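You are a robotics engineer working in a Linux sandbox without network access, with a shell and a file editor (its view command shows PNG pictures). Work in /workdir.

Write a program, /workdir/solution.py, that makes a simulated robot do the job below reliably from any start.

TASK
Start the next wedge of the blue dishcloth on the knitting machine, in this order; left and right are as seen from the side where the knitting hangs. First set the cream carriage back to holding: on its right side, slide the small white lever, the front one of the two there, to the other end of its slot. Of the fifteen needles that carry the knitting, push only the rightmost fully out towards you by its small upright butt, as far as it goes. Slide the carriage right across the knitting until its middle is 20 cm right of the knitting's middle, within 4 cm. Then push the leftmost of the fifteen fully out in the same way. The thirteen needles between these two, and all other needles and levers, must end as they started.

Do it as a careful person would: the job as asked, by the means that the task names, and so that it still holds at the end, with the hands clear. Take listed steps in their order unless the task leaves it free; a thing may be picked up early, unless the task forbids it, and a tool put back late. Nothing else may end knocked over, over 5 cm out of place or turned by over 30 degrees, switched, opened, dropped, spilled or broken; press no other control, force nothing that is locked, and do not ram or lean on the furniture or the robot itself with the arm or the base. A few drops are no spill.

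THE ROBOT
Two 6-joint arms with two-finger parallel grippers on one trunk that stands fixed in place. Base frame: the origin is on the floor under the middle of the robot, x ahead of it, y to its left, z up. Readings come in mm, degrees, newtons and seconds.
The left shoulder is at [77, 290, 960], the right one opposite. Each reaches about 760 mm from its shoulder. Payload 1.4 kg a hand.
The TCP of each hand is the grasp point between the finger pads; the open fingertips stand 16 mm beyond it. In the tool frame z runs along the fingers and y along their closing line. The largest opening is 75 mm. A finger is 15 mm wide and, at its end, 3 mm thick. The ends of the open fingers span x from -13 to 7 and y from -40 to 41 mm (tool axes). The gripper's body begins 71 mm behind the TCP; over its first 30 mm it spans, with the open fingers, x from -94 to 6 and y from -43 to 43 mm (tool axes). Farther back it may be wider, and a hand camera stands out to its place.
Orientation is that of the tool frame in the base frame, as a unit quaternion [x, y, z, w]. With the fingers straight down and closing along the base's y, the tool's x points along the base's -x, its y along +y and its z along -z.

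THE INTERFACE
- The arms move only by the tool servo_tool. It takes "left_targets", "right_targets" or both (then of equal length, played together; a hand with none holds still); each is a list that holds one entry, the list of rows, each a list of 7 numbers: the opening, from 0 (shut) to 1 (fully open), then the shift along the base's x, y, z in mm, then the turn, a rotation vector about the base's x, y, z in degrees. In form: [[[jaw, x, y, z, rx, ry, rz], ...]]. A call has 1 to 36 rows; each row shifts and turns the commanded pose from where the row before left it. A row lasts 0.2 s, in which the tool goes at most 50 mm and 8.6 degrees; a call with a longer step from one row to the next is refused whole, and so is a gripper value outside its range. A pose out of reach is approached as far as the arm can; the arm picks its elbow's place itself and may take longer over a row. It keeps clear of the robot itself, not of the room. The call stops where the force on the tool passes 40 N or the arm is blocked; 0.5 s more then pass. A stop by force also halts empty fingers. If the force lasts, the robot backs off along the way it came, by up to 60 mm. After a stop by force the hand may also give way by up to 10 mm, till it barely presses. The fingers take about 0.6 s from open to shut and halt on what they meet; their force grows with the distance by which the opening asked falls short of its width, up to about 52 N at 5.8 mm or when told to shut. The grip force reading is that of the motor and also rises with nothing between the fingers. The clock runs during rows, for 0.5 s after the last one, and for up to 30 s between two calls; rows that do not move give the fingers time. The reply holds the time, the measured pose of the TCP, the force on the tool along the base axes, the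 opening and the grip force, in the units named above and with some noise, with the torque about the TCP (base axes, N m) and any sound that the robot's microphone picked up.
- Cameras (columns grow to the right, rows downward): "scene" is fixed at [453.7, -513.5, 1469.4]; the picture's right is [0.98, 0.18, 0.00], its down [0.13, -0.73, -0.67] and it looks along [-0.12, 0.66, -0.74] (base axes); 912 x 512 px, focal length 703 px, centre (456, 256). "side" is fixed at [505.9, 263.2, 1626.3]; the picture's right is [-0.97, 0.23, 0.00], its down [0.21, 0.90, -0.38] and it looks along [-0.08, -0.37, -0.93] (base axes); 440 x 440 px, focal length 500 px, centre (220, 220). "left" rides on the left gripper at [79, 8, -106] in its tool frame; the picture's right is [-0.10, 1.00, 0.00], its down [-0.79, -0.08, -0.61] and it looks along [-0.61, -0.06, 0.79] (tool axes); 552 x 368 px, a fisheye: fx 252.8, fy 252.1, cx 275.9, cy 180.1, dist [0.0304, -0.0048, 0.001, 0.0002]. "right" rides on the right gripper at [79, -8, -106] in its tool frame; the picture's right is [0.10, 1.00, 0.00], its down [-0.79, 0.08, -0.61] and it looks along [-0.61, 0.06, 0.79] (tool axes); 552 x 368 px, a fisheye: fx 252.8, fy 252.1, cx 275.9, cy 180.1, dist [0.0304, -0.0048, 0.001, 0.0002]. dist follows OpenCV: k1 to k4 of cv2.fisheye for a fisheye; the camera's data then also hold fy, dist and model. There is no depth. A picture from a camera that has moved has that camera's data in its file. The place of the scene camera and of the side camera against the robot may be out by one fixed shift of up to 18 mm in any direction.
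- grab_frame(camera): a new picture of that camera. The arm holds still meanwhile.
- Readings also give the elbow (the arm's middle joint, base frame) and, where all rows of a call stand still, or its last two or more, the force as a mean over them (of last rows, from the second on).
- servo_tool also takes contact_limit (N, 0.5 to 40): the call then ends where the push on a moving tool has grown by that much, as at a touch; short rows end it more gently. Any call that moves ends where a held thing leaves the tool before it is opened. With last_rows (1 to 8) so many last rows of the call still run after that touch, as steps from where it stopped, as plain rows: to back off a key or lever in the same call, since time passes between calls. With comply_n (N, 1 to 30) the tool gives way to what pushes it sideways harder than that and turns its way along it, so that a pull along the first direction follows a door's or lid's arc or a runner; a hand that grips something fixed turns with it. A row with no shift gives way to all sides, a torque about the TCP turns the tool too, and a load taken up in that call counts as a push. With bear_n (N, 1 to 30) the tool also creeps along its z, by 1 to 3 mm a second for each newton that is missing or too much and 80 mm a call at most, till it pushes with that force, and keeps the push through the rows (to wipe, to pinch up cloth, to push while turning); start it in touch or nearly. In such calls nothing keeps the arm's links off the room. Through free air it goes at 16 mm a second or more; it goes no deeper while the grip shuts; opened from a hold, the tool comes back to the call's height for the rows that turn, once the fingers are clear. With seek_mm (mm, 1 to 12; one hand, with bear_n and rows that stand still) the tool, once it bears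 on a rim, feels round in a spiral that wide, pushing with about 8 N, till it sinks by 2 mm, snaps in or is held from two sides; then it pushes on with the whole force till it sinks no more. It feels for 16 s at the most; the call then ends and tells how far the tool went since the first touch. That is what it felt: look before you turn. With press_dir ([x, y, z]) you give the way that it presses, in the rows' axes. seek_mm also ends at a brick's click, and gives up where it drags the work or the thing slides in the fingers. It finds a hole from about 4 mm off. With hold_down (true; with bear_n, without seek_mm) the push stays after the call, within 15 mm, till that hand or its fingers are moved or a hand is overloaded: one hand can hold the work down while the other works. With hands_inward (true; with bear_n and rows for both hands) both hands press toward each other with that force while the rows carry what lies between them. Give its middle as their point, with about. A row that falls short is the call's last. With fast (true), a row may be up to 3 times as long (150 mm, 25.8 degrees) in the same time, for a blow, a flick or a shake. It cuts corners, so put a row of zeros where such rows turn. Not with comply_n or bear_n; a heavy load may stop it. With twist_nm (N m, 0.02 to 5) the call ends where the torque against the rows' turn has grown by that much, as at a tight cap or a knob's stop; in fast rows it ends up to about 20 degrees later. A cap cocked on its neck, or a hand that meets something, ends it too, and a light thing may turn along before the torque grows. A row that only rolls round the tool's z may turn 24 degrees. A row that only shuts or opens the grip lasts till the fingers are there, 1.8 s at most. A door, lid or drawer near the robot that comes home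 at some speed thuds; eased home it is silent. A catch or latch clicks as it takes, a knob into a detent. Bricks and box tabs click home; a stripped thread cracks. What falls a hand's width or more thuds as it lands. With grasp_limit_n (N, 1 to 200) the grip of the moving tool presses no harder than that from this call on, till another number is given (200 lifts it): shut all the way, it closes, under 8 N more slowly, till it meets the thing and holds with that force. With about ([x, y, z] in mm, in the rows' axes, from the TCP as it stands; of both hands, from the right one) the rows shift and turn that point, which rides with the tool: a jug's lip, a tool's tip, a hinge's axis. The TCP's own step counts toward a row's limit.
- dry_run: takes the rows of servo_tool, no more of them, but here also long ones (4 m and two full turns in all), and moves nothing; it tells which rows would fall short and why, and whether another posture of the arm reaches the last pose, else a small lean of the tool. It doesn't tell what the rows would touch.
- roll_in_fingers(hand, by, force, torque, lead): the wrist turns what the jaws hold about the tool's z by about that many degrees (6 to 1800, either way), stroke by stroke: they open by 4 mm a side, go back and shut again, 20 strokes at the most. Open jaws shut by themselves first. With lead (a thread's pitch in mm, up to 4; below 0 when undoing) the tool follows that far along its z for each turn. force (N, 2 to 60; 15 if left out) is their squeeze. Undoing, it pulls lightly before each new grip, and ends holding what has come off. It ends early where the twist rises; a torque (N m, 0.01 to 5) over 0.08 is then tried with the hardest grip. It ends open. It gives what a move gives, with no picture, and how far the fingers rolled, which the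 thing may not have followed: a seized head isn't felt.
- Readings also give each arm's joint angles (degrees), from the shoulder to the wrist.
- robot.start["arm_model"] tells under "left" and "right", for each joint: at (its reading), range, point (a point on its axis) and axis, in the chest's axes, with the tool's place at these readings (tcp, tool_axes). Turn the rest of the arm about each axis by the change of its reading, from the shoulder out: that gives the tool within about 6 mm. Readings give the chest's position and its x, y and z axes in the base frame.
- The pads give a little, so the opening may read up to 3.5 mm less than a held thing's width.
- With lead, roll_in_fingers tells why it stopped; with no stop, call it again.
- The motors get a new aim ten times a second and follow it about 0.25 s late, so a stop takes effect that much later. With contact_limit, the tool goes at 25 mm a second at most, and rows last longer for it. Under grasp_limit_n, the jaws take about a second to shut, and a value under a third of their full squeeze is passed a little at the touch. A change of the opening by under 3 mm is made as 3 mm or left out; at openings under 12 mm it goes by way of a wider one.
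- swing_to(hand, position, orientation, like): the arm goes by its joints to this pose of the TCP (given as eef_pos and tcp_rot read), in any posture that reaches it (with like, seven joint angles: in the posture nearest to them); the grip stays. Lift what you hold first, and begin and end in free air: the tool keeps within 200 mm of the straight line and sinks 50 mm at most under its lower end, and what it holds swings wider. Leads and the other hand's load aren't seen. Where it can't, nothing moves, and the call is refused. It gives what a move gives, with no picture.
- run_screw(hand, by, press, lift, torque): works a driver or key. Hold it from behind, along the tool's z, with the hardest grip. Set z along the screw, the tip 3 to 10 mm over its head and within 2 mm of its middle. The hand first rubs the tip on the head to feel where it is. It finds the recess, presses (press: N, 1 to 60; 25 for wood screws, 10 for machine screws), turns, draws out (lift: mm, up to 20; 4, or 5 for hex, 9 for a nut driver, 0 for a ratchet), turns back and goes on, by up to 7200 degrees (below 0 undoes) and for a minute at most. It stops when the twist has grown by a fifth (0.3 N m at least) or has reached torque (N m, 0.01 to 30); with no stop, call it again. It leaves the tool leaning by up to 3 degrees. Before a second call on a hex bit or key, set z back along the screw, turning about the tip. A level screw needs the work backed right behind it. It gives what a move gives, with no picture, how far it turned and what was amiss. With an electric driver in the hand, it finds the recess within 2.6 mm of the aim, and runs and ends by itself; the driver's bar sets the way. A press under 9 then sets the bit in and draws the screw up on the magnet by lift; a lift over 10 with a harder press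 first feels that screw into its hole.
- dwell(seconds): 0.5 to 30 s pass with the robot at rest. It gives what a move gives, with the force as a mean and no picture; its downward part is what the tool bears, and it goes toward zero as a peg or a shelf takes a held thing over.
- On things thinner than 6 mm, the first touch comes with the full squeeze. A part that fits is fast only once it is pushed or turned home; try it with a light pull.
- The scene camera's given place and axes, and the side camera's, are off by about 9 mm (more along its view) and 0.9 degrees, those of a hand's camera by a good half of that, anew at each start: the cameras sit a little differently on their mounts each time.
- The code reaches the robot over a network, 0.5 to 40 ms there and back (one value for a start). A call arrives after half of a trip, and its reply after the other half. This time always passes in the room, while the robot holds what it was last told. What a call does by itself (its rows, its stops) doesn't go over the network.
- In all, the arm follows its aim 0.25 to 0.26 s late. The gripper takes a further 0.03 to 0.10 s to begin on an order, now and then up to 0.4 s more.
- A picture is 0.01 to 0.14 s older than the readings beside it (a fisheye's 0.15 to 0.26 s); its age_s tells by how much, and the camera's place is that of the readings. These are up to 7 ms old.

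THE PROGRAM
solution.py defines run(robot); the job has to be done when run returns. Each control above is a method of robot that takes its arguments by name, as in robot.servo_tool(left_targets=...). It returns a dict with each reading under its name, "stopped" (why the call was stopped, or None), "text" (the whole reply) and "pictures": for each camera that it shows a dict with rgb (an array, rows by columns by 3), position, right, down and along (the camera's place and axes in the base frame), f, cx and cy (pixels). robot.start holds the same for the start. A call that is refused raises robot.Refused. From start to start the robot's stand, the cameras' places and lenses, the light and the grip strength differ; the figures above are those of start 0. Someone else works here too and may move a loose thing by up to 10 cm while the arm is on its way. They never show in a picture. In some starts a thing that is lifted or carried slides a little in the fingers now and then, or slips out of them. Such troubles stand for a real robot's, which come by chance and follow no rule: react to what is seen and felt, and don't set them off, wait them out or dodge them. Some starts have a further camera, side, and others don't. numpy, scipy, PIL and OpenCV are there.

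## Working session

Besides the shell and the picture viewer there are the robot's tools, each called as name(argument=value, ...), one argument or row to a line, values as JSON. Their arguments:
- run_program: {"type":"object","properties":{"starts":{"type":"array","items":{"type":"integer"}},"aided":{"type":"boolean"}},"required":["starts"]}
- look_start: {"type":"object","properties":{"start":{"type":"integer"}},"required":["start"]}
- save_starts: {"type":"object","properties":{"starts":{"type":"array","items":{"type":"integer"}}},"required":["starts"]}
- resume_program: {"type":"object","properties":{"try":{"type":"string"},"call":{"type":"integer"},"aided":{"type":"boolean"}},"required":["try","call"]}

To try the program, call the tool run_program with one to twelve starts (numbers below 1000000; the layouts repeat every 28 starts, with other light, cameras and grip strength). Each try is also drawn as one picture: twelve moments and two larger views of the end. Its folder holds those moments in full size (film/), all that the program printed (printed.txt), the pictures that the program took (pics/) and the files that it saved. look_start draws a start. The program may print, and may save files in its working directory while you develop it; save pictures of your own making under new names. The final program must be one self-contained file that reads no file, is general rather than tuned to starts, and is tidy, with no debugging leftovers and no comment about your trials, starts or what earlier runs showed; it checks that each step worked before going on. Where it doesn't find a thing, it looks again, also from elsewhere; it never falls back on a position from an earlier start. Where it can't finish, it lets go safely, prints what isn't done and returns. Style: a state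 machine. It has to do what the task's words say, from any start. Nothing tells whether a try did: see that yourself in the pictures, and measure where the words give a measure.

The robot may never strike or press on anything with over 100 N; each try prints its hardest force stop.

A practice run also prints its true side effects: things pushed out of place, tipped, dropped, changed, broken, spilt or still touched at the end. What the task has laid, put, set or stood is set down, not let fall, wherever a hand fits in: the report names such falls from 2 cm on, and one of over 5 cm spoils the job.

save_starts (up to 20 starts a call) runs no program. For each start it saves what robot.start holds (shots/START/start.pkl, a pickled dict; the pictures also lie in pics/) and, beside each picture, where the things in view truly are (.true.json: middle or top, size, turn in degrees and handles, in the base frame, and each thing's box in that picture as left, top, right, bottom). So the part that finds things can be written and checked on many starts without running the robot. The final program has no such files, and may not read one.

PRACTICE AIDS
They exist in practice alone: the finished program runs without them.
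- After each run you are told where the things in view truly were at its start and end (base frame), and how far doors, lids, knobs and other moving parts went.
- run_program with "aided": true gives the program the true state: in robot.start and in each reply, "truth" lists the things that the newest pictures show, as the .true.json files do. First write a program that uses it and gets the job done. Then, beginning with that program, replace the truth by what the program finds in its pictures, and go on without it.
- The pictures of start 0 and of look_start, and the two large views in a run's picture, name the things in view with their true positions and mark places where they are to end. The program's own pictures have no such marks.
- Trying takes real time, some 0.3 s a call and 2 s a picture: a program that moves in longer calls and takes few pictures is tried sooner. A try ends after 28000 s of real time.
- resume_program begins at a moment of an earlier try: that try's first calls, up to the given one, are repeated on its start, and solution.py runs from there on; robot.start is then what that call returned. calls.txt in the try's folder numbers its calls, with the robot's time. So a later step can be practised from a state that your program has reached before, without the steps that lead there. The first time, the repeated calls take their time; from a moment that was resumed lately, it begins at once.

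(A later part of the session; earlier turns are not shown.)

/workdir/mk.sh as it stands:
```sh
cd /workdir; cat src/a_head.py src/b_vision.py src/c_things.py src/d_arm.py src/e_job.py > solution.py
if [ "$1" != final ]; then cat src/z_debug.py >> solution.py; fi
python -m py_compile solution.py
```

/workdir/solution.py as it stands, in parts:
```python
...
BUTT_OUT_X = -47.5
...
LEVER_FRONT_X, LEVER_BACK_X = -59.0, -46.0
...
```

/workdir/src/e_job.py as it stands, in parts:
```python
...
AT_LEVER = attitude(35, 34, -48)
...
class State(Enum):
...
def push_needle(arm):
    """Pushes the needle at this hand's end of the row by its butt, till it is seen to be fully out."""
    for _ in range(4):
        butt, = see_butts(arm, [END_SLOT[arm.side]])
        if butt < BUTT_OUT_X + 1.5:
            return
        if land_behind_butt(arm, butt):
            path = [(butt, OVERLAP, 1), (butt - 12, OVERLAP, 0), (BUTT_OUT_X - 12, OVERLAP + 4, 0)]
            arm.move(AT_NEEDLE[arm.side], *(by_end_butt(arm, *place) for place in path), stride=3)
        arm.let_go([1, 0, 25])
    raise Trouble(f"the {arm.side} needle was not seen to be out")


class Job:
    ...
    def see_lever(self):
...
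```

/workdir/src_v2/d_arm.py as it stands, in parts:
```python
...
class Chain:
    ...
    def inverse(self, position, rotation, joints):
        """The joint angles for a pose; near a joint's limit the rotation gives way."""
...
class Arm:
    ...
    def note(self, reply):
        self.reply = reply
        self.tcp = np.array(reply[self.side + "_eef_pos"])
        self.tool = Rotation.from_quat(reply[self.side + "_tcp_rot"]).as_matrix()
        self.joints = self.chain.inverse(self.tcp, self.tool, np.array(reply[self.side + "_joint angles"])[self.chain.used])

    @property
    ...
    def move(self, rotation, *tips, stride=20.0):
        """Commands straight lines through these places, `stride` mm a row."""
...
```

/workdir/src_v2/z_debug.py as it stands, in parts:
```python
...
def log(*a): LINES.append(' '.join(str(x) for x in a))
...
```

run_program(
  starts=[19,20,24],
)

```text
start 19: the program ran to its end; ended at 222 s after 152 calls; force stops 0; side effects: none; picture: runs/022_start19/film.png
truly, at the start (base frame, mm): right hold lever middle [524.0, 147.0, 805.0], slid to 13.0 (shut 0.0, open 13.0); first left needle middle [533.0, -47.0, 795.0], slid to 22.2 (shut 0.0, open 70.0); carriage middle [494.0, 226.0, 813.0], slid to -276.0 (shut -440.0, open 440.0); fifteenth left needle middle [533.0, 44.0, 795.0], slid to 22.5 (shut 0.0, open 70.0); knitting middle [457.0, -2.0, 756.0], its own corners [[449.0, 25.0, 718.0], [458.0, -53.0, 745.0], [458.0, -50.0, 781.0], [458.0, 46.0, 781.0]], 20% lying open; cast-on comb middle [456.0, -30.0, 720.0], turned -90.0 degrees; tenth left needle middle [533.0, 12.0, 795.0], slid to 22.2 (shut 0.0, open 70.0); eleventh left needle middle [533.0, 18.0, 795.0], slid to 22.2 (shut 0.0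, open 70.0); twelfth left needle middle [533.0, 25.0, 795.0], slid to 22.2 (shut 0.0, open 70.0); fifth right needle middle [556.0, -79.0, 795.0], slid to 0.0 (shut 0.0, open 70.0); sixth right needle middle [556.0, -86.0, 795.0], slid to 0.0 (shut 0.0, open 70.0); fourteenth left needle middle [533.0, 38.0, 795.0], slid to 22.2 (shut 0.0, open 70.0); eighth right needle middle [556.0, -99.0, 795.0], slid to 0.0 (shut 0.0, open 70.0); ninth right needle middle [556.0, -105.0, 795.0], slid to 0.0 (shut 0.0, open 70.0); tenth right needle middle [556.0, -112.0, 795.0], slid to 0.0 (shut 0.0, open 70.0); eleventh right needle middle [556.0, -118.0, 795.0], slid to 0.0 (shut 0.0, open 70.0)
truly, at the end (base frame, mm): first left needle middle [486.0, -47.0, 795.0], slid to 69.4 (shut 0.0, open 70.0); carriage middle [494.0, -181.0, 813.0], slid to 130.9 (shut -440.0, open 440.0); fifteenth left needle middle [486.0, 44.0, 795.0], slid to 69.5 (shut 0.0, open 70.0); fifteenth left needle latch middle [421.0, 44.0, 790.0], turned to 16.2 degrees (shut 14.0, open 172.0); eleventh left needle latch middle [468.0, 18.0, 790.0], turned to 17.0 degrees (shut 14.0, open 172.0); tenth left needle latch middle [468.0, 12.0, 790.0], turned to 17.0 degrees (shut 14.0, open 172.0); ninth left needle latch middle [468.0, 5.0, 790.0], turned to 16.4 degrees (shut 14.0, open 172.0); eighth left needle latch middle [468.0, -1.0, 790.0], turned to 17.0 degrees (shut 14.0, open 172.0); seventh left needle latch middle [468.0, -8.0, 790.0], turned to 17.0 degrees (shut 14.0, open 172.0); sixth left needle latch middle [468.0, -14.0, 790.0], turned to 14.7 degrees (shut 14.0, open 172.0); fifth left needle latch middle [468.0, -21.0, 790.0], turned to 16.4 degrees (shut 14.0, open 172.0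); first left needle latch middle [430.0, -47.0, 790.0], turned to 169.6 degrees (shut 14.0, open 172.0); fourth left needle latch middle [468.0, -27.0, 790.0], turned to 16.4 degrees (shut 14.0, open 172.0); fourteenth left needle middle [533.0, 38.0, 795.0], slid to 22.2 (shut 0.0, open 70.0); knitting middle [457.0, -2.0, 756.0], its own corners [[449.0, 25.0, 718.0], [458.0, -53.0, 745.0], [458.0, -50.0, 781.0], [458.0, 46.0, 781.0]], 20% lying open; third left needle latch middle [468.0, -34.0, 790.0], turned to 16.9 degrees (shut 14.0, open 172.0)
truly, parts that move: right hold lever slides from 0 (shut) to 13 (open) mm: 13 at the start, -0 to 13 on the way, 0 at the end; first left needle slides from 0 (shut) to 70 (open) mm: 22.2 at the start, 22.2 to 69.5 on the way, 69.4 at the end; carriage slides from -440 (shut) to 440 (open) mm: -276 at the start, -276.3 to 130.9 on the way, 130.9 at the end; fifteenth left needle slides from 0 (shut) to 70 (open) mm: 22.5 at the start, 22.1 to 69.5 on the way, 69.5 at the end; tenth left needle slides from 0 (shut) to 70 (open) mm: 22.2 at the start, 22.1 to 22.2 on the way, 22.1 at the end; eleventh left needle slides from 0 (shut) to 70 (open) mm: 22.2 at the start, 22.2 to 22.2 on the way, 22.2 at the end; twelfth left needle slides from 0 (shut) to 70 (open) mm: 22.2 at the start, 22.1 to 22.2 on the way, 22.1 at the end; fifth right needle slides from 0 (shut) to 70 (open) mm: 0 at the start, 0 to 0 on the way, 0 at the end
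P right butt 0.1 nb 0.4
P right butt 0.4 nb 0.4
P  inward [-1.1 -0.8 -1.   1.4]
P right butt -7.4 nb 0.1
P  inward [-0.2  0.  -1.3  2.2]
P right butt -17.2 nb 0.4
P  inward [-0.7 -0.5 -1.2 -1.5]
Failed to push out the rightmost needle: x
P right butt -47.2 nb 0.4
P left butt 0.1 nb 0.4
P  inward [-0.2 -0.3  0.1 -1.6]
P left butt -47.6 nb 0.4
The next wedge is started.

start 20: the program ran to its end; ended at 161 s after 105 calls; force stops 0; side effects: none; picture: runs/022_start20/film.png
truly, at the start (base frame, mm): right hold lever middle [524.0, 197.0, 805.0], slid to 13.0 (shut 0.0, open 13.0); first left needle middle [533.0, 3.0, 795.0], slid to 22.2 (shut 0.0, open 70.0); carriage middle [494.0, 276.0, 813.0], slid to -276.0 (shut -440.0, open 440.0); fifteenth left needle middle [533.0, 94.0, 795.0], slid to 22.5 (shut 0.0, open 70.0); stitch dial middle [501.0, 276.0, 834.0], turned to 120.0 degrees (shut 0.0, open 240.0); carriage handle middle [537.0, 276.0, 861.0], turned to 0.0 degrees (shut 0.0, open 80.0); right slip lever middle [563.0, 177.0, 816.0], slid to 0.0 (shut 0.0, open 13.0); twenty-eighth left needle middle [556.0, 179.0, 795.0], slid to 0.0 (shut 0.0, open 70.0); twenty-seventh left needle middle [556.0, 172.0, 795.0], slid to 0.0 (shut 0.0, open 70.0); twenty-sixth left needle middle [556.0, 166.0, 795.0], slid to 0.0 (shut 0.0, open 70.0); twenty-fifth left needle middle [556.0, 159.0, 795.0], slid to 0.0 (shut 0.0, open 70.0); twenty-fourth left needle middle [556.0, 153.0, 795.0], slid to 0.0 (shut 0.0, open 70.0); twenty-third left needle middle [556.0, 146.0, 795.0], slid to 0.0 (shut 0.0, open 70.0); twenty-second left needle middle [556.0, 140.0, 795.0], slid to 0.0 (shut 0.0, open 70.0); twenty-first left needle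 middle [556.0, 133.0, 795.0], slid to 0.0 (shut 0.0, open 70.0); twentieth left needle middle [556.0, 127.0, 795.0], slid to 0.0 (shut 0.0, open 70.0)
truly, at the end (base frame, mm): first left needle middle [486.0, 3.0, 795.0], slid to 69.4 (shut 0.0, open 70.0); carriage middle [494.0, -133.0, 813.0], slid to 133.1 (shut -440.0, open 440.0); fifteenth left needle middle [486.0, 94.0, 795.0], slid to 69.2 (shut 0.0, open 70.0); fifteenth left needle latch middle [421.0, 94.0, 790.0], turned to 16.2 degrees (shut 14.0, open 172.0); tenth left needle latch middle [468.0, 62.0, 790.0], turned to 17.0 degrees (shut 14.0, open 172.0); ninth left needle latch middle [468.0, 55.0, 790.0], turned to 16.4 degrees (shut 14.0, open 172.0); eighth left needle latch middle [468.0, 49.0, 790.0], turned to 17.1 degrees (shut 14.0, open 172.0); seventh left needle latch middle [468.0, 42.0, 790.0], turned to 17.0 degrees (shut 14.0, open 172.0); sixth left needle latch middle [468.0, 36.0, 790.0], turned to 14.6 degrees (shut 14.0, open 172.0); first left needle latch middle [430.0, 3.0, 790.0], turned to 169.5 degrees (shut 14.0, open 172.0); fifth left needle latch middle [468.0, 29.0, 790.0], turned to 16.3 degrees (shut 14.0, open 172.0); fourth left needle latch middle [468.0, 23.0, 790.0], turned to 16.4 degrees (shut 14.0, open 172.0); third left needle latch middle [468.0, 16.0, 790.0], turned to 16.9 degrees (shut 14.0, open 172.0); knitting middle [457.0, 48.0, 756.0], its own corners [[449.0, 75.0, 718.0], [458.0, -3.0, 745.0], [458.0, 0.0, 781.0], [458.0, 96.0, 781.0]], 20% lying open; second left needle latch middle [468.0, 10.0, 790.0], turned to 17.0 degrees (shut 14.0, open 172.0); fourteenth left needle middle [533.0, 88.0, 795.0], slid to 22.2 (shut 0.0, open 70.0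)
truly, parts that move: right hold lever slides from 0 (shut) to 13 (open) mm: 13 at the start, -0 to 13 on the way, 0 at the end; first left needle slides from 0 (shut) to 70 (open) mm: 22.2 at the start, 22.2 to 69.5 on the way, 69.4 at the end; carriage slides from -440 (shut) to 440 (open) mm: -276 at the start, -276.1 to 133.1 on the way, 133.1 at the end; fifteenth left needle slides from 0 (shut) to 70 (open) mm: 22.5 at the start, 22.1 to 69.5 on the way, 69.2 at the end; stitch dial turns from 0 (shut) to 240 (open) degrees: 120 at the start, 120 to 120 on the way, 120 at the end; carriage handle turns from 0 (shut) to 80 (open) degrees: 0 at the start, 0 to 0 on the way, 0 at the end; right slip lever slides from 0 (shut) to 13 (open) mm: 0 at the start, 0 to 0 on the way, 0 at the end; twenty-eighth left needle slides from 0 (shut) to 70 (open) mm: 0 at the start, 0 to 0 on the way, 0 at the end
P right butt 0.1 nb 0.1
P  inward [-0.6 -0.4 -0.3 -2.1]
P right butt -47.4 nb 0.1
P left butt 0.6 nb 0.1
P  inward [-0.7 -0.6 -1.2 -2.3]
P left butt -47.4 nb 0.4
The next wedge is started.

start 24: the program ran to its end; ended at 238 s after 167 calls; force stops 0; side effects: none; picture: runs/022_start24/film.png
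truly, at the start (base frame, mm): right hold lever middle [524.0, 197.0, 805.0], slid to 13.0 (shut 0.0, open 13.0); first left needle middle [533.0, 3.0, 795.0], slid to 22.2 (shut 0.0, open 70.0); carriage middle [494.0, 276.0, 813.0], slid to -276.0 (shut -440.0, open 440.0); stitch dial middle [501.0, 276.0, 834.0], turned to 120.0 degrees (shut 0.0, open 240.0); carriage handle middle [537.0, 276.0, 861.0], turned to 0.0 degrees (shut 0.0, open 80.0); right slip lever middle [563.0, 177.0, 816.0], slid to 0.0 (shut 0.0, open 13.0); twenty-seventh left needle middle [556.0, 172.0, 795.0], slid to 0.0 (shut 0.0, open 70.0); seventeenth right needle middle [556.0, -107.0, 795.0], slid to 0.0 (shut 0.0, open 70.0); eighteenth right needle middle [556.0, -114.0, 795.0], slid to 0.0 (shut 0.0, open 70.0); sixteenth right needle middle [556.0, -101.0, 795.0], slid to 0.0 (shut 0.0, open 70.0); fifteenth right needle middle [556.0, -94.0, 795.0], slid to 0.0 (shut 0.0, open 70.0); fourteenth right needle middle [556.0, -88.0, 795.0], slid to 0.0 (shut 0.0, open 70.0); thirteenth right needle middle [556.0, -81.0, 795.0], slid to 0.0 (shut 0.0, open 70.0); twelfth right needle middle [556.0, -75.0, 795.0], slid to 0.0 (shut 0.0, open 70.0); eleventh right needle middle [556.0, -68.0, 795.0], slid to 0.0 (shut 0.0, open 70.0); left hold lever middle [537.0, 354.0, 805.0], slid to 0.0 (shut 0.0, open 13.0)
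truly, at the end (base frame, mm): right hold lever middle [537.0, -221.0, 805.0], slid to 0.0 (shut 0.0, open 13.0); first left needle middle [487.0, 3.0, 795.0], slid to 69.0 (shut 0.0, open 70.0); carriage middle [494.0, -142.0, 813.0], slid to 141.8 (shut -440.0, open 440.0); fifteenth left needle middle [487.0, 94.0, 795.0], slid to 69.0 (shut 0.0, open 70.0); fifteenth left needle latch middle [421.0, 94.0, 790.0], turned to 16.2 degrees (shut 14.0, open 172.0); eleventh left needle latch middle [468.0, 68.0, 790.0], turned to 17.0 degrees (shut 14.0, open 172.0); tenth left needle latch middle [468.0, 62.0, 790.0], turned to 16.9 degrees (shut 14.0, open 172.0); ninth left needle latch middle [468.0, 55.0, 790.0], turned to 16.4 degrees (shut 14.0, open 172.0); eighth left needle latch middle [468.0, 49.0, 790.0], turned to 17.1 degrees (shut 14.0, open 172.0); seventh left needle latch middle [468.0, 42.0, 790.0], turned to 17.0 degrees (shut 14.0, open 172.0); sixth left needle latch middle [468.0, 36.0, 790.0], turned to 14.7 degrees (shut 14.0, open 172.0); fifth left needle latch middle [468.0, 29.0, 790.0], turned to 16.4 degrees (shut 14.0, open 172.0); first left needle latch middle [430.0, 3.0, 790.0], turned to 169.6 degrees (shut 14.0, open 172.0); fourth left needle latch middle [468.0, 23.0, 790.0], turned to 16.3 degrees (shut 14.0, open 172.0); third left needle latch middle [468.0, 16.0, 790.0], turned to 16.4 degrees (shut 14.0, open 172.0); knitting middle [457.0, 48.0, 756.0], its own corners [[449.0, 75.0, 718.0], [458.0, -3.0, 745.0], [458.0, 0.0, 781.0], [458.0, 96.0, 781.0]], 20% lying open
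truly, parts that move: right hold lever slides from 0 (shut) to 13 (open) mm: 13 at the start, -0 to 13 on the way, 0 at the end; first left needle slides from 0 (shut) to 70 (open) mm: 22.2 at the start, 22.2 to 69.5 on the way, 69 at the end; carriage slides from -440 (shut) to 440 (open) mm: -276 at the start, -276.1 to 141.8 on the way, 141.8 at the end; stitch dial turns from 0 (shut) to 240 (open) degrees: 120 at the start, 120 to 120 on the way, 120 at the end; carriage handle turns from 0 (shut) to 80 (open) degrees: 0 at the start, 0 to 0 on the way, 0 at the end; right slip lever slides from 0 (shut) to 13 (open) mm: 0 at the start, 0 to 0 on the way, 0 at the end; twenty-seventh left needle slides from 0 (shut) to 70 (open) mm: 0 at the start, 0 to 0 on the way, 0 at the end; seventeenth right needle slides from 0 (shut) to 70 (open) mm: 0 at the start, 0 to 0 on the way, 0 at the end
P right butt -0.1 nb -0.1
P  inward [ 0.4 -0.1 -1.6  3.8]
P right butt -7.9 nb 0.1
P  inward [ 0.5  0.5 -1.   3. ]
P right butt -18.9 nb 0.1
P  inward [-0.8 -0.4  0.1 -1.6]
P right butt -47.2 nb 0.1
P left butt 0.1 nb 0.4
P  inward [-0.9 -0.7 -1.6  2.7]
P left butt -23.9 nb 0.4
P  inward [-0.3 -0.4 -1.9 -2.2]
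P left butt -46.9 nb 0.1
The next wedge is started.
```

```bash
cd /workdir; for d in runs/0{1,2}*; do [ -f $d/log.txt ] && echo -n "${d#runs/}: " && grep -o 'FIND_LEVER [^|]*' $d/log.txt | sed -E 's/FIND_LEVER \[ *([-0-9.]+).*/\1/' | tr '\n' ' ' && echo -n " | "; done | fold -w 200; echo; awk 'length>120{print FILENAME": "FNR" "length}' src/[a-e]*.py
```

```text
010_start0:  | 010_start1:  | 010_start2:  | 011_start2: -59. -46.5  | 011_start3: -59.5 -46.5  | 011_start4: -58.5 -46.5  | 011_start5: -59.5 -46.  | 012_start4: -58.5 -46.5  | 012_start5: -59. -46. 
 | 013_start10: -60.5 -47.  | 013_start11: -59.5 -48.  | 013_start13: -59.5 -46.5  | 013_start6: -59.5 -46.5  | 013_start7: -62. -46.5  | 013_start8: -60. -47.  | 016_start4: -58.5 -46.5  | 016_start5
: -59.5 -46.  | 016_start7: -60. -49.  | 017_start14: -59.5 -46.5  | 017_start16: -60. -47.  | 017_start18: -59.5 -46.5  | 017_start5: -60. -46.5  | 017_start7: -60. -46.5  | 018_start18: -59.5 -47.  
| 018_start5: -59.5 -46.  | 018_start7: -59.5 -48.5  | 019_start19: -59.5 -48.5  | 019_start20: -59.5 -47.  | 019_start21: -61. -49.  | 019_start22: -58.5 -46.5  | 019_start23: -60. -47.5  | 019_start
24: -58.5 -46.  | 020_start18: -59.5 -47.  | 020_start23: -60. -48.5  | 020_start25: -59.5 -47.  | 021_start19: -59.5 -47.5  | 021_start20: -60.5 -47.5  | 021_start24: -59. -46.  | 022_start19: -59.5 
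-49.  | 022_start20: -60. -47.5  | 022_start24: -59.5 -46.  | 
src/d_arm.py: 70 124
```

```bash
cd /workdir; python - <<'E'
p='src/e_job.py';s=open(p).read()
s=s.replace("""        for _ in range(4):
            x, y, _ = self.see_lever()
            if x > (LEVER_FRONT_X + 3 * LEVER_BACK_X) / 4:
                arm.move(AT_LEVER, [-75, y - 80, 72])
                return State.PUSH_RIGHT_NEEDLE
""","""        before = -np.inf
        for _ in range(4):
            x, y, _ = self.see_lever()
            goes_no_further, before = x < before + 1.5, x
            if x > LEVER_BACK_X - (6.0 if goes_no_further else 3.2):
                arm.move(AT_LEVER, [-75, y - 80, 72])
                return State.PUSH_RIGHT_NEEDLE
""")
s=s.replace("if butt < BUTT_OUT_X + 1.5:","if butt < BUTT_OUT_X + 1.0:")
open(p,'w').write(s)
p='src/d_arm.py';s=open(p).read()
s=s.replace("""        self.joints = self.chain.inverse(self.tcp, self.tool, np.array(reply[self.side + "_joint angles"])[self.chain.used])
""","""        angles = np.array(reply[self.side + "_joint angles"])[self.chain.used]
        self.joints = self.chain.inverse(self.tcp, self.tool, angles)
""")
open(p,'w').write(s)
E
sh mk.sh; cat >> solution.py <<'E'

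_fl=find_lever
def find_lever(v,s):
    r=_fl(v,s)
    if r is not None and r[0]>-53: r[0]=-50.5
    print('lever',r)
    return r
E
python -m py_compile solution.py
```

```text
(no output)
```

run_program(
  starts=[21,26],
)

```text
start 21: the program ran to its end; ended at 172 s after 105 calls; force stops 0; side effects: none; picture: runs/023_start21/film.png
truly, at the start (base frame, mm): right hold lever middle [524.0, 147.0, 805.0], slid to 13.0 (shut 0.0, open 13.0); carriage middle [494.0, 226.0, 813.0], slid to -276.0 (shut -440.0, open 440.0); knitting middle [457.0, -2.0, 756.0], its own corners [[449.0, 25.0, 718.0], [458.0, -53.0, 745.0], [458.0, -50.0, 781.0], [458.0, 46.0, 781.0]], 20% lying open; cast-on comb middle [456.0, -30.0, 720.0], turned -90.0 degrees; stitch dial middle [501.0, 226.0, 834.0], turned to 120.0 degrees (shut 0.0, open 240.0); yarn over the mast middle [581.0, 35.0, 1200.0]; carriage handle middle [537.0, 226.0, 861.0], turned to 0.0 degrees (shut 0.0, open 80.0); comb's hanging weight middle [458.0, -35.0, 668.0], turned -99.0 degrees; right slip lever middle [563.0, 127.0, 816.0], slid to 0.0 (shut 0.0, open 13.0); hundreds knob middle [626.0, -80.0, 820.0], turned to 0.0 degrees (shut 0.0, open 360.0); tens knob middle [626.0, -97.0, 820.0], turned to 72.0 degrees (shut 0.0, open 360.0); yarn tension dial middle [628.0, 22.0, 1187.0], turned to 90.0 degrees (shut 0.0, open 180.0); counter trip lever middle [626.0, -141.0, 813.0], turned to 0.0 degrees (shut 0.0, open 62.0); spare machine needle middle [604.0, 613.0, 763.0], turned -65.0 degrees
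truly, at the end (base frame, mm): right hold lever middle [537.0, -264.0, 805.0], slid to 0.0 (shut 0.0, open 13.0); first left needle middle [486.0, -47.0, 795.0], slid to 69.5 (shut 0.0, open 70.0); carriage middle [494.0, -186.0, 813.0], slid to 135.7 (shut -440.0, open 440.0); fifteenth left needle middle [486.0, 44.0, 795.0], slid to 69.3 (shut 0.0, open 70.0); fifteenth left needle latch middle [421.0, 44.0, 790.0], turned to 16.3 degrees (shut 14.0, open 172.0); twelfth left needle latch middle [468.0, 25.0, 790.0], turned to 16.4 degrees (shut 14.0, open 172.0); tenth left needle latch middle [468.0, 12.0, 790.0], turned to 17.0 degrees (shut 14.0, open 172.0); ninth left needle latch middle [468.0, 5.0, 790.0], turned to 16.4 degrees (shut 14.0, open 172.0); eighth left needle latch middle [468.0, -1.0, 790.0], turned to 17.1 degrees (shut 14.0, open 172.0); seventh left needle latch middle [468.0, -8.0, 790.0], turned to 17.1 degrees (shut 14.0, open 172.0); sixth left needle latch middle [468.0, -14.0, 790.0], turned to 17.1 degrees (shut 14.0, open 172.0); fifth left needle latch middle [468.0, -21.0, 790.0], turned to 16.3 degrees (shut 14.0, open 172.0); first left needle latch middle [430.0, -47.0, 790.0], turned to 169.5 degrees (shut 14.0, open 172.0); fourth left needle latch middle [468.0, -27.0, 790.0], turned to 16.4 degrees (shut 14.0, open 172.0); knitting middle [457.0, -2.0, 756.0], its own corners [[449.0, 25.0, 718.0], [458.0, -53.0, 745.0], [458.0, -50.0, 781.0], [458.0, 46.0, 781.0]], 20% lying open; fourteenth left needle middle [533.0, 38.0, 795.0], slid to 22.2 (shut 0.0, open 70.0)
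truly, parts that move: right hold lever slides from 0 (shut) to 13 (open) mm: 13 at the start, -0 to 13 on the way, 0 at the end; carriage slides from -440 (shut) to 440 (open) mm: -276 at the start, -276.2 to 135.7 on the way, 135.7 at the end; stitch dial turns from 0 (shut) to 240 (open) degrees: 120 at the start, 120 to 120 on the way, 120 at the end; carriage handle turns from 0 (shut) to 80 (open) degrees: 0 at the start, 0 to 0 on the way, 0 at the end; right slip lever slides from 0 (shut) to 13 (open) mm: 0 at the start, 0 to 0 on the way, 0 at the end; hundreds knob turns from 0 (shut) to 360 (open) degrees: 0 at the start, 0 to 0 on the way, 0 at the end; tens knob turns from 0 (shut) to 360 (open) degrees: 72 at the start, 72 to 72 on the way, 72 at the end; yarn tension dial turns from 0 (shut) to 180 (open) degrees: 90 at the start, 90 to 90 on the way, 90 at the end
lever [-60.5 169.1  24. ]
lever [-50.5 169.6  24. ]
lever [-50.5 169.2  24. ]
The next wedge is started.

start 26: the program ran to its end; ended at 171 s after 102 calls; force stops 0; side effects: none; picture: runs/023_start26/film.png
truly, at the start (base frame, mm): right hold lever middle [524.0, 197.0, 805.0], slid to 13.0 (shut 0.0, open 13.0); carriage middle [494.0, 276.0, 813.0], slid to -276.0 (shut -440.0, open 440.0); stitch dial middle [501.0, 276.0, 834.0], turned to 120.0 degrees (shut 0.0, open 240.0); carriage handle middle [537.0, 276.0, 861.0], turned to 0.0 degrees (shut 0.0, open 80.0); right slip lever middle [563.0, 177.0, 816.0], slid to 0.0 (shut 0.0, open 13.0); left hold lever middle [537.0, 354.0, 805.0], slid to 0.0 (shut 0.0, open 13.0); knitting middle [457.0, 48.0, 756.0], its own corners [[449.0, 75.0, 718.0], [458.0, -3.0, 745.0], [458.0, 0.0, 781.0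], [458.0, 96.0, 781.0]], 20% lying open; cast-on comb middle [456.0, 20.0, 720.0], turned -90.0 degrees; yarn over the mast middle [581.0, 85.0, 1200.0]; thirteenth right needle middle [556.0, -81.0, 795.0], slid to 0.0 (shut 0.0, open 70.0); yarn tension dial middle [628.0, 72.0, 1187.0], turned to 90.0 degrees (shut 0.0, open 180.0); comb's hanging weight middle [458.0, 15.0, 668.0], turned -99.0 degrees; counter trip lever middle [626.0, -91.0, 813.0], turned to 0.0 degrees (shut 0.0, open 62.0)
truly, at the end (base frame, mm): right hold lever middle [537.0, -212.0, 805.0], slid to 0.0 (shut 0.0, open 13.0); first left needle middle [486.0, 3.0, 795.0], slid to 69.5 (shut 0.0, open 70.0); carriage middle [494.0, -133.0, 813.0], slid to 132.9 (shut -440.0, open 440.0); fifteenth left needle middle [486.0, 94.0, 795.0], slid to 69.4 (shut 0.0, open 70.0); fifteenth left needle latch middle [421.0, 94.0, 790.0], turned to 16.3 degrees (shut 14.0, open 172.0); eleventh left needle latch middle [468.0, 68.0, 790.0], turned to 16.9 degrees (shut 14.0, open 172.0); ninth left needle latch middle [468.0, 55.0, 790.0], turned to 16.4 degrees (shut 14.0, open 172.0); eighth left needle latch middle [468.0, 49.0, 790.0], turned to 17.2 degrees (shut 14.0, open 172.0); seventh left needle latch middle [468.0, 42.0, 790.0], turned to 17.0 degrees (shut 14.0, open 172.0); sixth left needle latch middle [468.0, 36.0, 790.0], turned to 14.6 degrees (shut 14.0, open 172.0); fifth left needle latch middle [468.0, 29.0, 790.0], turned to 16.3 degrees (shut 14.0, open 172.0); first left needle latch middle [430.0, 3.0, 790.0], turned to 169.5 degrees (shut 14.0, open 172.0); fourth left needle latch middle [468.0, 23.0, 790.0], turned to 16.4 degrees (shut 14.0, open 172.0); knitting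 middle [457.0, 48.0, 756.0], its own corners [[449.0, 75.0, 718.0], [458.0, -3.0, 745.0], [458.0, 0.0, 781.0], [458.0, 96.0, 781.0]], 20% lying open; third left needle latch middle [468.0, 16.0, 790.0], turned to 16.4 degrees (shut 14.0, open 172.0); fourteenth left needle middle [533.0, 88.0, 795.0], slid to 22.2 (shut 0.0, open 70.0)
truly, parts that move: right hold lever slides from 0 (shut) to 13 (open) mm: 13 at the start, -0 to 13 on the way, 0 at the end; carriage slides from -440 (shut) to 440 (open) mm: -276 at the start, -276.2 to 132.9 on the way, 132.9 at the end; stitch dial turns from 0 (shut) to 240 (open) degrees: 120 at the start, 120 to 120 on the way, 120 at the end; carriage handle turns from 0 (shut) to 80 (open) degrees: 0 at the start, 0 to 0 on the way, 0 at the end; right slip lever slides from 0 (shut) to 13 (open) mm: 0 at the start, 0 to 0 on the way, 0 at the end; left hold lever slides from 0 (shut) to 13 (open) mm: 0 at the start, 0 to 0 on the way, 0 at the end; thirteenth right needle slides from 0 (shut) to 70 (open) mm: 0 at the start, 0 to 0 on the way, 0 at the end; yarn tension dial turns from 0 (shut) to 180 (open) degrees: 90 at the start, 90 to 90 on the way, 90 at the end
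lever [-59.  169.8  24. ]
lever [-50.5 169.3  24. ]
lever [-50.5 169.9  24. ]
The next wedge is started.
```

```bash
cd /workdir; sh mk.sh; cat > dev/sum.sh <<'E'
for d in runs/$1_*; do echo "== ${d#runs/} lever $(grep -o 'FIND_LEVER [^|]*' $d/log.txt | sed -E 's/FIND_LEVER \[? *([-0-9.None]+).*/\1/' | tr '\n' ' ') und $(grep -c UNDECIDED $d/log.txt) lookfail $(grep -c FAILED $d/log.txt) mountfail $(grep -c 'MOUNT None' $d/log.txt) carNone $(grep -c 'CARRIAGE None' $d/log.txt) nan $(grep -c nan $d/log.txt) $(grep LANDED $d/log.txt | sed 's/LANDED//' | tr '\n' ' ') pushes $(grep -cE 'to \[-112. .* 29\. *\]' $d/log.txt) z $(grep -E 'to \[-118' $d/log.txt | sed -E 's/.*miss \[ *[^ ]+ +[^ ]+ +([-0-9.]+) *\].*/\1/' | tr '\n' ' ')"; done
E
```

```text
(no output)
```

run_program(
  starts=[1001,2002,3003,4004,5005,6006,7007,8008,9009,10010,11011,12012],
)

```text
start 1001: the program ran to its end; ended at 162 s after 97 calls; force stops 0; side effects: none; picture: runs/024_start1001/film.png
truly, at the start (base frame, mm): right hold lever middle [524.0, 147.0, 805.0], slid to 13.0 (shut 0.0, open 13.0); first left needle middle [533.0, -47.0, 795.0], slid to 22.2 (shut 0.0, open 70.0); carriage middle [494.0, 226.0, 813.0], slid to -276.0 (shut -440.0, open 440.0); stitch dial middle [501.0, 226.0, 834.0], turned to 120.0 degrees (shut 0.0, open 240.0); carriage handle middle [537.0, 226.0, 861.0], turned to 0.0 degrees (shut 0.0, open 80.0); left hold lever middle [537.0, 304.0, 805.0], slid to 0.0 (shut 0.0, open 13.0); knitting middle [457.0, -2.0, 756.0], its own corners [[449.0, 25.0, 718.0], [458.0, -53.0, 745.0], [458.0, -50.0, 781.0], [458.0, 46.0, 781.0]], 20% lying open; second left needle middle [533.0, -40.0, 795.0], slid to 22.2 (shut 0.0, open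 70.0); right slip lever middle [563.0, 127.0, 816.0], slid to 0.0 (shut 0.0, open 13.0); third left needle middle [533.0, -34.0, 795.0], slid to 22.2 (shut 0.0, open 70.0); ninth right needle middle [556.0, -105.0, 795.0], slid to 0.0 (shut 0.0, open 70.0); eighth right needle middle [556.0, -99.0, 795.0], slid to 0.0 (shut 0.0, open 70.0); tenth right needle middle [556.0, -112.0, 795.0], slid to 0.0 (shut 0.0, open 70.0); seventh right needle middle [556.0, -92.0, 795.0], slid to 0.0 (shut 0.0, open 70.0); eleventh right needle middle [556.0, -118.0, 795.0], slid to 0.0 (shut 0.0, open 70.0); sixth right needle middle [556.0, -86.0, 795.0], slid to 0.0 (shut 0.0, open 70.0)
truly, at the end (base frame, mm): right hold lever middle [537.0, -272.0, 805.0], slid to 0.0 (shut 0.0, open 13.0); first left needle middle [486.0, -47.0, 795.0], slid to 69.5 (shut 0.0, open 70.0); carriage middle [494.0, -193.0, 813.0], slid to 143.1 (shut -440.0, open 440.0); fifteenth left needle middle [486.0, 44.0, 795.0], slid to 69.1 (shut 0.0, open 70.0); fifteenth left needle latch middle [421.0, 44.0, 790.0], turned to 16.2 degrees (shut 14.0, open 172.0); eleventh left needle latch middle [468.0, 18.0, 790.0], turned to 17.0 degrees (shut 14.0, open 172.0); tenth left needle latch middle [468.0, 12.0, 790.0], turned to 17.0 degrees (shut 14.0, open 172.0); ninth left needle latch middle [468.0, 5.0, 790.0], turned to 16.4 degrees (shut 14.0, open 172.0); eighth left needle latch middle [468.0, -1.0, 790.0], turned to 17.1 degrees (shut 14.0, open 172.0); seventh left needle latch middle [468.0, -8.0, 790.0], turned to 17.0 degrees (shut 14.0, open 172.0); sixth left needle latch middle [468.0, -14.0, 790.0], turned to 14.6 degrees (shut 14.0, open 172.0); fifth left needle latch middle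 [468.0, -21.0, 790.0], turned to 16.4 degrees (shut 14.0, open 172.0); first left needle latch middle [430.0, -47.0, 790.0], turned to 169.5 degrees (shut 14.0, open 172.0); fourth left needle latch middle [468.0, -27.0, 790.0], turned to 16.4 degrees (shut 14.0, open 172.0); fourteenth left needle middle [533.0, 38.0, 795.0], slid to 22.1 (shut 0.0, open 70.0); knitting middle [457.0, -2.0, 756.0], its own corners [[449.0, 25.0, 718.0], [458.0, -53.0, 745.0], [458.0, -50.0, 781.0], [458.0, 46.0, 781.0]], 20% lying open
truly, parts that move: right hold lever slides from 0 (shut) to 13 (open) mm: 13 at the start, -0 to 13 on the way, 0 at the end; first left needle slides from 0 (shut) to 70 (open) mm: 22.2 at the start, 22.2 to 69.5 on the way, 69.5 at the end; carriage slides from -440 (shut) to 440 (open) mm: -276 at the start, -276.1 to 143.1 on the way, 143.1 at the end; stitch dial turns from 0 (shut) to 240 (open) degrees: 120 at the start, 120 to 120 on the way, 120 at the end; carriage handle turns from 0 (shut) to 80 (open) degrees: 0 at the start, 0 to 0 on the way, 0 at the end; left hold lever slides from 0 (shut) to 13 (open) mm: 0 at the start, 0 to 0 on the way, 0 at the end; second left needle slides from 0 (shut) to 70 (open) mm: 22.2 at the start, 22.1 to 22.2 on the way, 22.1 at the end; right slip lever slides from 0 (shut) to 13 (open) mm: 0 at the start, 0 to 0 on the way, 0 at the end
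The next wedge is started.

start 2002: the program ran to its end; ended at 161 s after 96 calls; force stops 0; side effects: none; picture: runs/024_start2002/film.png
truly, at the start (base frame, mm): right hold lever middle [524.0, 147.0, 805.0], slid to 13.0 (shut 0.0, open 13.0); first left needle middle [533.0, -47.0, 795.0], slid to 22.2 (shut 0.0, open 70.0); carriage middle [494.0, 226.0, 813.0], slid to -276.0 (shut -440.0, open 440.0); fifteenth left needle middle [533.0, 44.0, 795.0], slid to 22.5 (shut 0.0, open 70.0); stitch dial middle [501.0, 226.0, 834.0], turned to 120.0 degrees (shut 0.0, open 240.0); carriage handle middle [537.0, 226.0, 861.0], turned to 0.0 degrees (shut 0.0, open 80.0); left hold lever middle [537.0, 304.0, 805.0], slid to 0.0 (shut 0.0, open 13.0); knitting middle [457.0, -2.0, 756.0], its own corners [[449.0, 25.0, 718.0], [458.0, -53.0, 745.0], [458.0, -50.0, 781.0], [458.0, 46.0, 781.0]], 20% lying open; second left needle middle [533.0, -40.0, 795.0], slid to 22.2 (shut 0.0, open 70.0); third left needle middle [533.0, -34.0, 795.0], slid to 22.2 (shut 0.0, open 70.0); fourth left needle middle [533.0, -27.0, 795.0], slid to 22.2 (shut 0.0, open 70.0); fifth left needle middle [533.0, -21.0, 795.0], slid to 22.2 (shut 0.0, open 70.0); twenty-eighth left needle middle [556.0, 129.0, 795.0], slid to 0.0 (shut 0.0, open 70.0); sixth left needle middle [533.0, -14.0, 795.0], slid to 22.2 (shut 0.0, open 70.0); tenth right needle middle [556.0, -112.0, 795.0], slid to 0.0 (shut 0.0, open 70.0); thirteenth right needle middle [556.0, -131.0, 795.0], slid to 0.0 (shut 0.0, open 70.0)
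truly, at the end (base frame, mm): right hold lever middle [537.0, -262.0, 805.0], slid to 0.0 (shut 0.0, open 13.0); first left needle middle [486.0, -47.0, 795.0], slid to 69.5 (shut 0.0, open 70.0); carriage middle [494.0, -183.0, 813.0], slid to 133.3 (shut -440.0, open 440.0); fifteenth left needle middle [486.0, 44.0, 795.0], slid to 69.5 (shut 0.0, open 70.0); fifteenth left needle latch middle [421.0, 44.0, 790.0], turned to 16.3 degrees (shut 14.0, open 172.0); tenth left needle latch middle [468.0, 12.0, 790.0], turned to 17.0 degrees (shut 14.0, open 172.0); ninth left needle latch middle [468.0, 5.0, 790.0], turned to 16.4 degrees (shut 14.0, open 172.0); eighth left needle latch middle [468.0, -1.0, 790.0], turned to 17.1 degrees (shut 14.0, open 172.0); seventh left needle latch middle [468.0, -8.0, 790.0], turned to 17.0 degrees (shut 14.0, open 172.0); sixth left needle latch middle [468.0, -14.0, 790.0], turned to 14.7 degrees (shut 14.0, open 172.0); fifth left needle latch middle [468.0, -21.0, 790.0], turned to 16.3 degrees (shut 14.0, open 172.0); first left needle latch middle [430.0, -47.0, 790.0], turned to 169.6 degrees (shut 14.0, open 172.0); fourth left needle latch middle [468.0, -27.0, 790.0], turned to 16.4 degrees (shut 14.0, open 172.0); twenty-ninth left needle middle [556.0, 135.0, 795.0], slid to 0.0 (shut 0.0, open 70.0); twenty-eighth left needle middle [556.0, 129.0, 795.0], slid to 0.0 (shut 0.0, open 70.0); twenty-seventh left needle middle [556.0, 122.0, 795.0], slid to 0.0 (shut 0.0, open 70.0)
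truly, parts that move: right hold lever slides from 0 (shut) to 13 (open) mm: 13 at the start, -0 to 13 on the way, 0 at the end; first left needle slides from 0 (shut) to 70 (open) mm: 22.2 at the start, 22.2 to 69.5 on the way, 69.5 at the end; carriage slides from -440 (shut) to 440 (open) mm: -276 at the start, -276.1 to 133.3 on the way, 133.3 at the end; fifteenth left needle slides from 0 (shut) to 70 (open) mm: 22.5 at the start, 22.2 to 69.5 on the way, 69.5 at the end; stitch dial turns from 0 (shut) to 240 (open) degrees: 120 at the start, 120 to 120 on the way, 120 at the end; carriage handle turns from 0 (shut) to 80 (open) degrees: 0 at the start, 0 to 0 on the way, 0 at the end; left hold lever slides from 0 (shut) to 13 (open) mm: 0 at the start, 0 to 0 on the way, 0 at the end; second left needle slides from 0 (shut) to 70 (open) mm: 22.2 at the start, 22.1 to 22.2 on the way, 22.1 at the end
The next wedge is started.

start 3003: the program ran to its end; ended at 158 s after 96 calls; force stops 0; side effects: none; picture: runs/024_start3003/film.png
truly, at the start (base frame, mm): right hold lever middle [524.0, 197.0, 805.0], slid to 13.0 (shut 0.0, open 13.0); first left needle middle [533.0, 3.0, 795.0], slid to 22.2 (shut 0.0, open 70.0); carriage middle [494.0, 276.0, 813.0], slid to -276.0 (shut -440.0, open 440.0); fifteenth left needle middle [533.0, 94.0, 795.0], slid to 22.5 (shut 0.0, open 70.0); stitch dial middle [501.0, 276.0, 834.0], turned to 120.0 degrees (shut 0.0, open 240.0); carriage handle middle [537.0, 276.0, 861.0], turned to 0.0 degrees (shut 0.0, open 80.0); right slip lever middle [563.0, 177.0, 816.0], slid to 0.0 (shut 0.0, open 13.0); twenty-third left needle middle [556.0, 146.0, 795.0], slid to 0.0 (shut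 0.0, open 70.0); twenty-second left needle middle [556.0, 140.0, 795.0], slid to 0.0 (shut 0.0, open 70.0); fourteenth left needle middle [533.0, 88.0, 795.0], slid to 22.2 (shut 0.0, open 70.0); twenty-first left needle middle [556.0, 133.0, 795.0], slid to 0.0 (shut 0.0, open 70.0); twentieth left needle middle [556.0, 127.0, 795.0], slid to 0.0 (shut 0.0, open 70.0); thirteenth left needle middle [533.0, 81.0, 795.0], slid to 22.2 (shut 0.0, open 70.0); nineteenth left needle middle [556.0, 120.0, 795.0], slid to 0.0 (shut 0.0, open 70.0); twelfth left needle middle [533.0, 75.0, 795.0], slid to 22.2 (shut 0.0, open 70.0); knitting middle [457.0, 48.0, 756.0], its own corners [[449.0, 75.0, 718.0], [458.0, -3.0, 745.0], [458.0, 0.0, 781.0], [458.0, 96.0, 781.0]], 20% lying open
truly, at the end (base frame, mm): first left needle middle [486.0, 3.0, 795.0], slid to 69.5 (shut 0.0, open 70.0); carriage middle [494.0, -133.0, 813.0], slid to 133.1 (shut -440.0, open 440.0); fifteenth left needle middle [486.0, 94.0, 795.0], slid to 69.5 (shut 0.0, open 70.0); fifteenth left needle latch middle [421.0, 94.0, 790.0], turned to 16.3 degrees (shut 14.0, open 172.0); eleventh left needle latch middle [468.0, 68.0, 790.0], turned to 16.9 degrees (shut 14.0, open 172.0); tenth left needle latch middle [468.0, 62.0, 790.0], turned to 16.9 degrees (shut 14.0, open 172.0); ninth left needle latch middle [468.0, 55.0, 790.0], turned to 16.4 degrees (shut 14.0, open 172.0); eighth left needle latch middle [468.0, 49.0, 790.0], turned to 17.1 degrees (shut 14.0, open 172.0); seventh left needle latch middle [468.0, 42.0, 790.0], turned to 17.1 degrees (shut 14.0, open 172.0); sixth left needle latch middle [468.0, 36.0, 790.0], turned to 16.3 degrees (shut 14.0, open 172.0); fifth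 left needle latch middle [468.0, 29.0, 790.0], turned to 16.3 degrees (shut 14.0, open 172.0); first left needle latch middle [430.0, 3.0, 790.0], turned to 169.5 degrees (shut 14.0, open 172.0); fourth left needle latch middle [468.0, 23.0, 790.0], turned to 16.4 degrees (shut 14.0, open 172.0); third left needle latch middle [468.0, 16.0, 790.0], turned to 16.9 degrees (shut 14.0, open 172.0); knitting middle [457.0, 48.0, 756.0], its own corners [[449.0, 75.0, 718.0], [458.0, -3.0, 745.0], [458.0, 0.0, 781.0], [458.0, 96.0, 781.0]], 20% lying open; fourteenth left needle middle [533.0, 88.0, 795.0], slid to 22.1 (shut 0.0, open 70.0)
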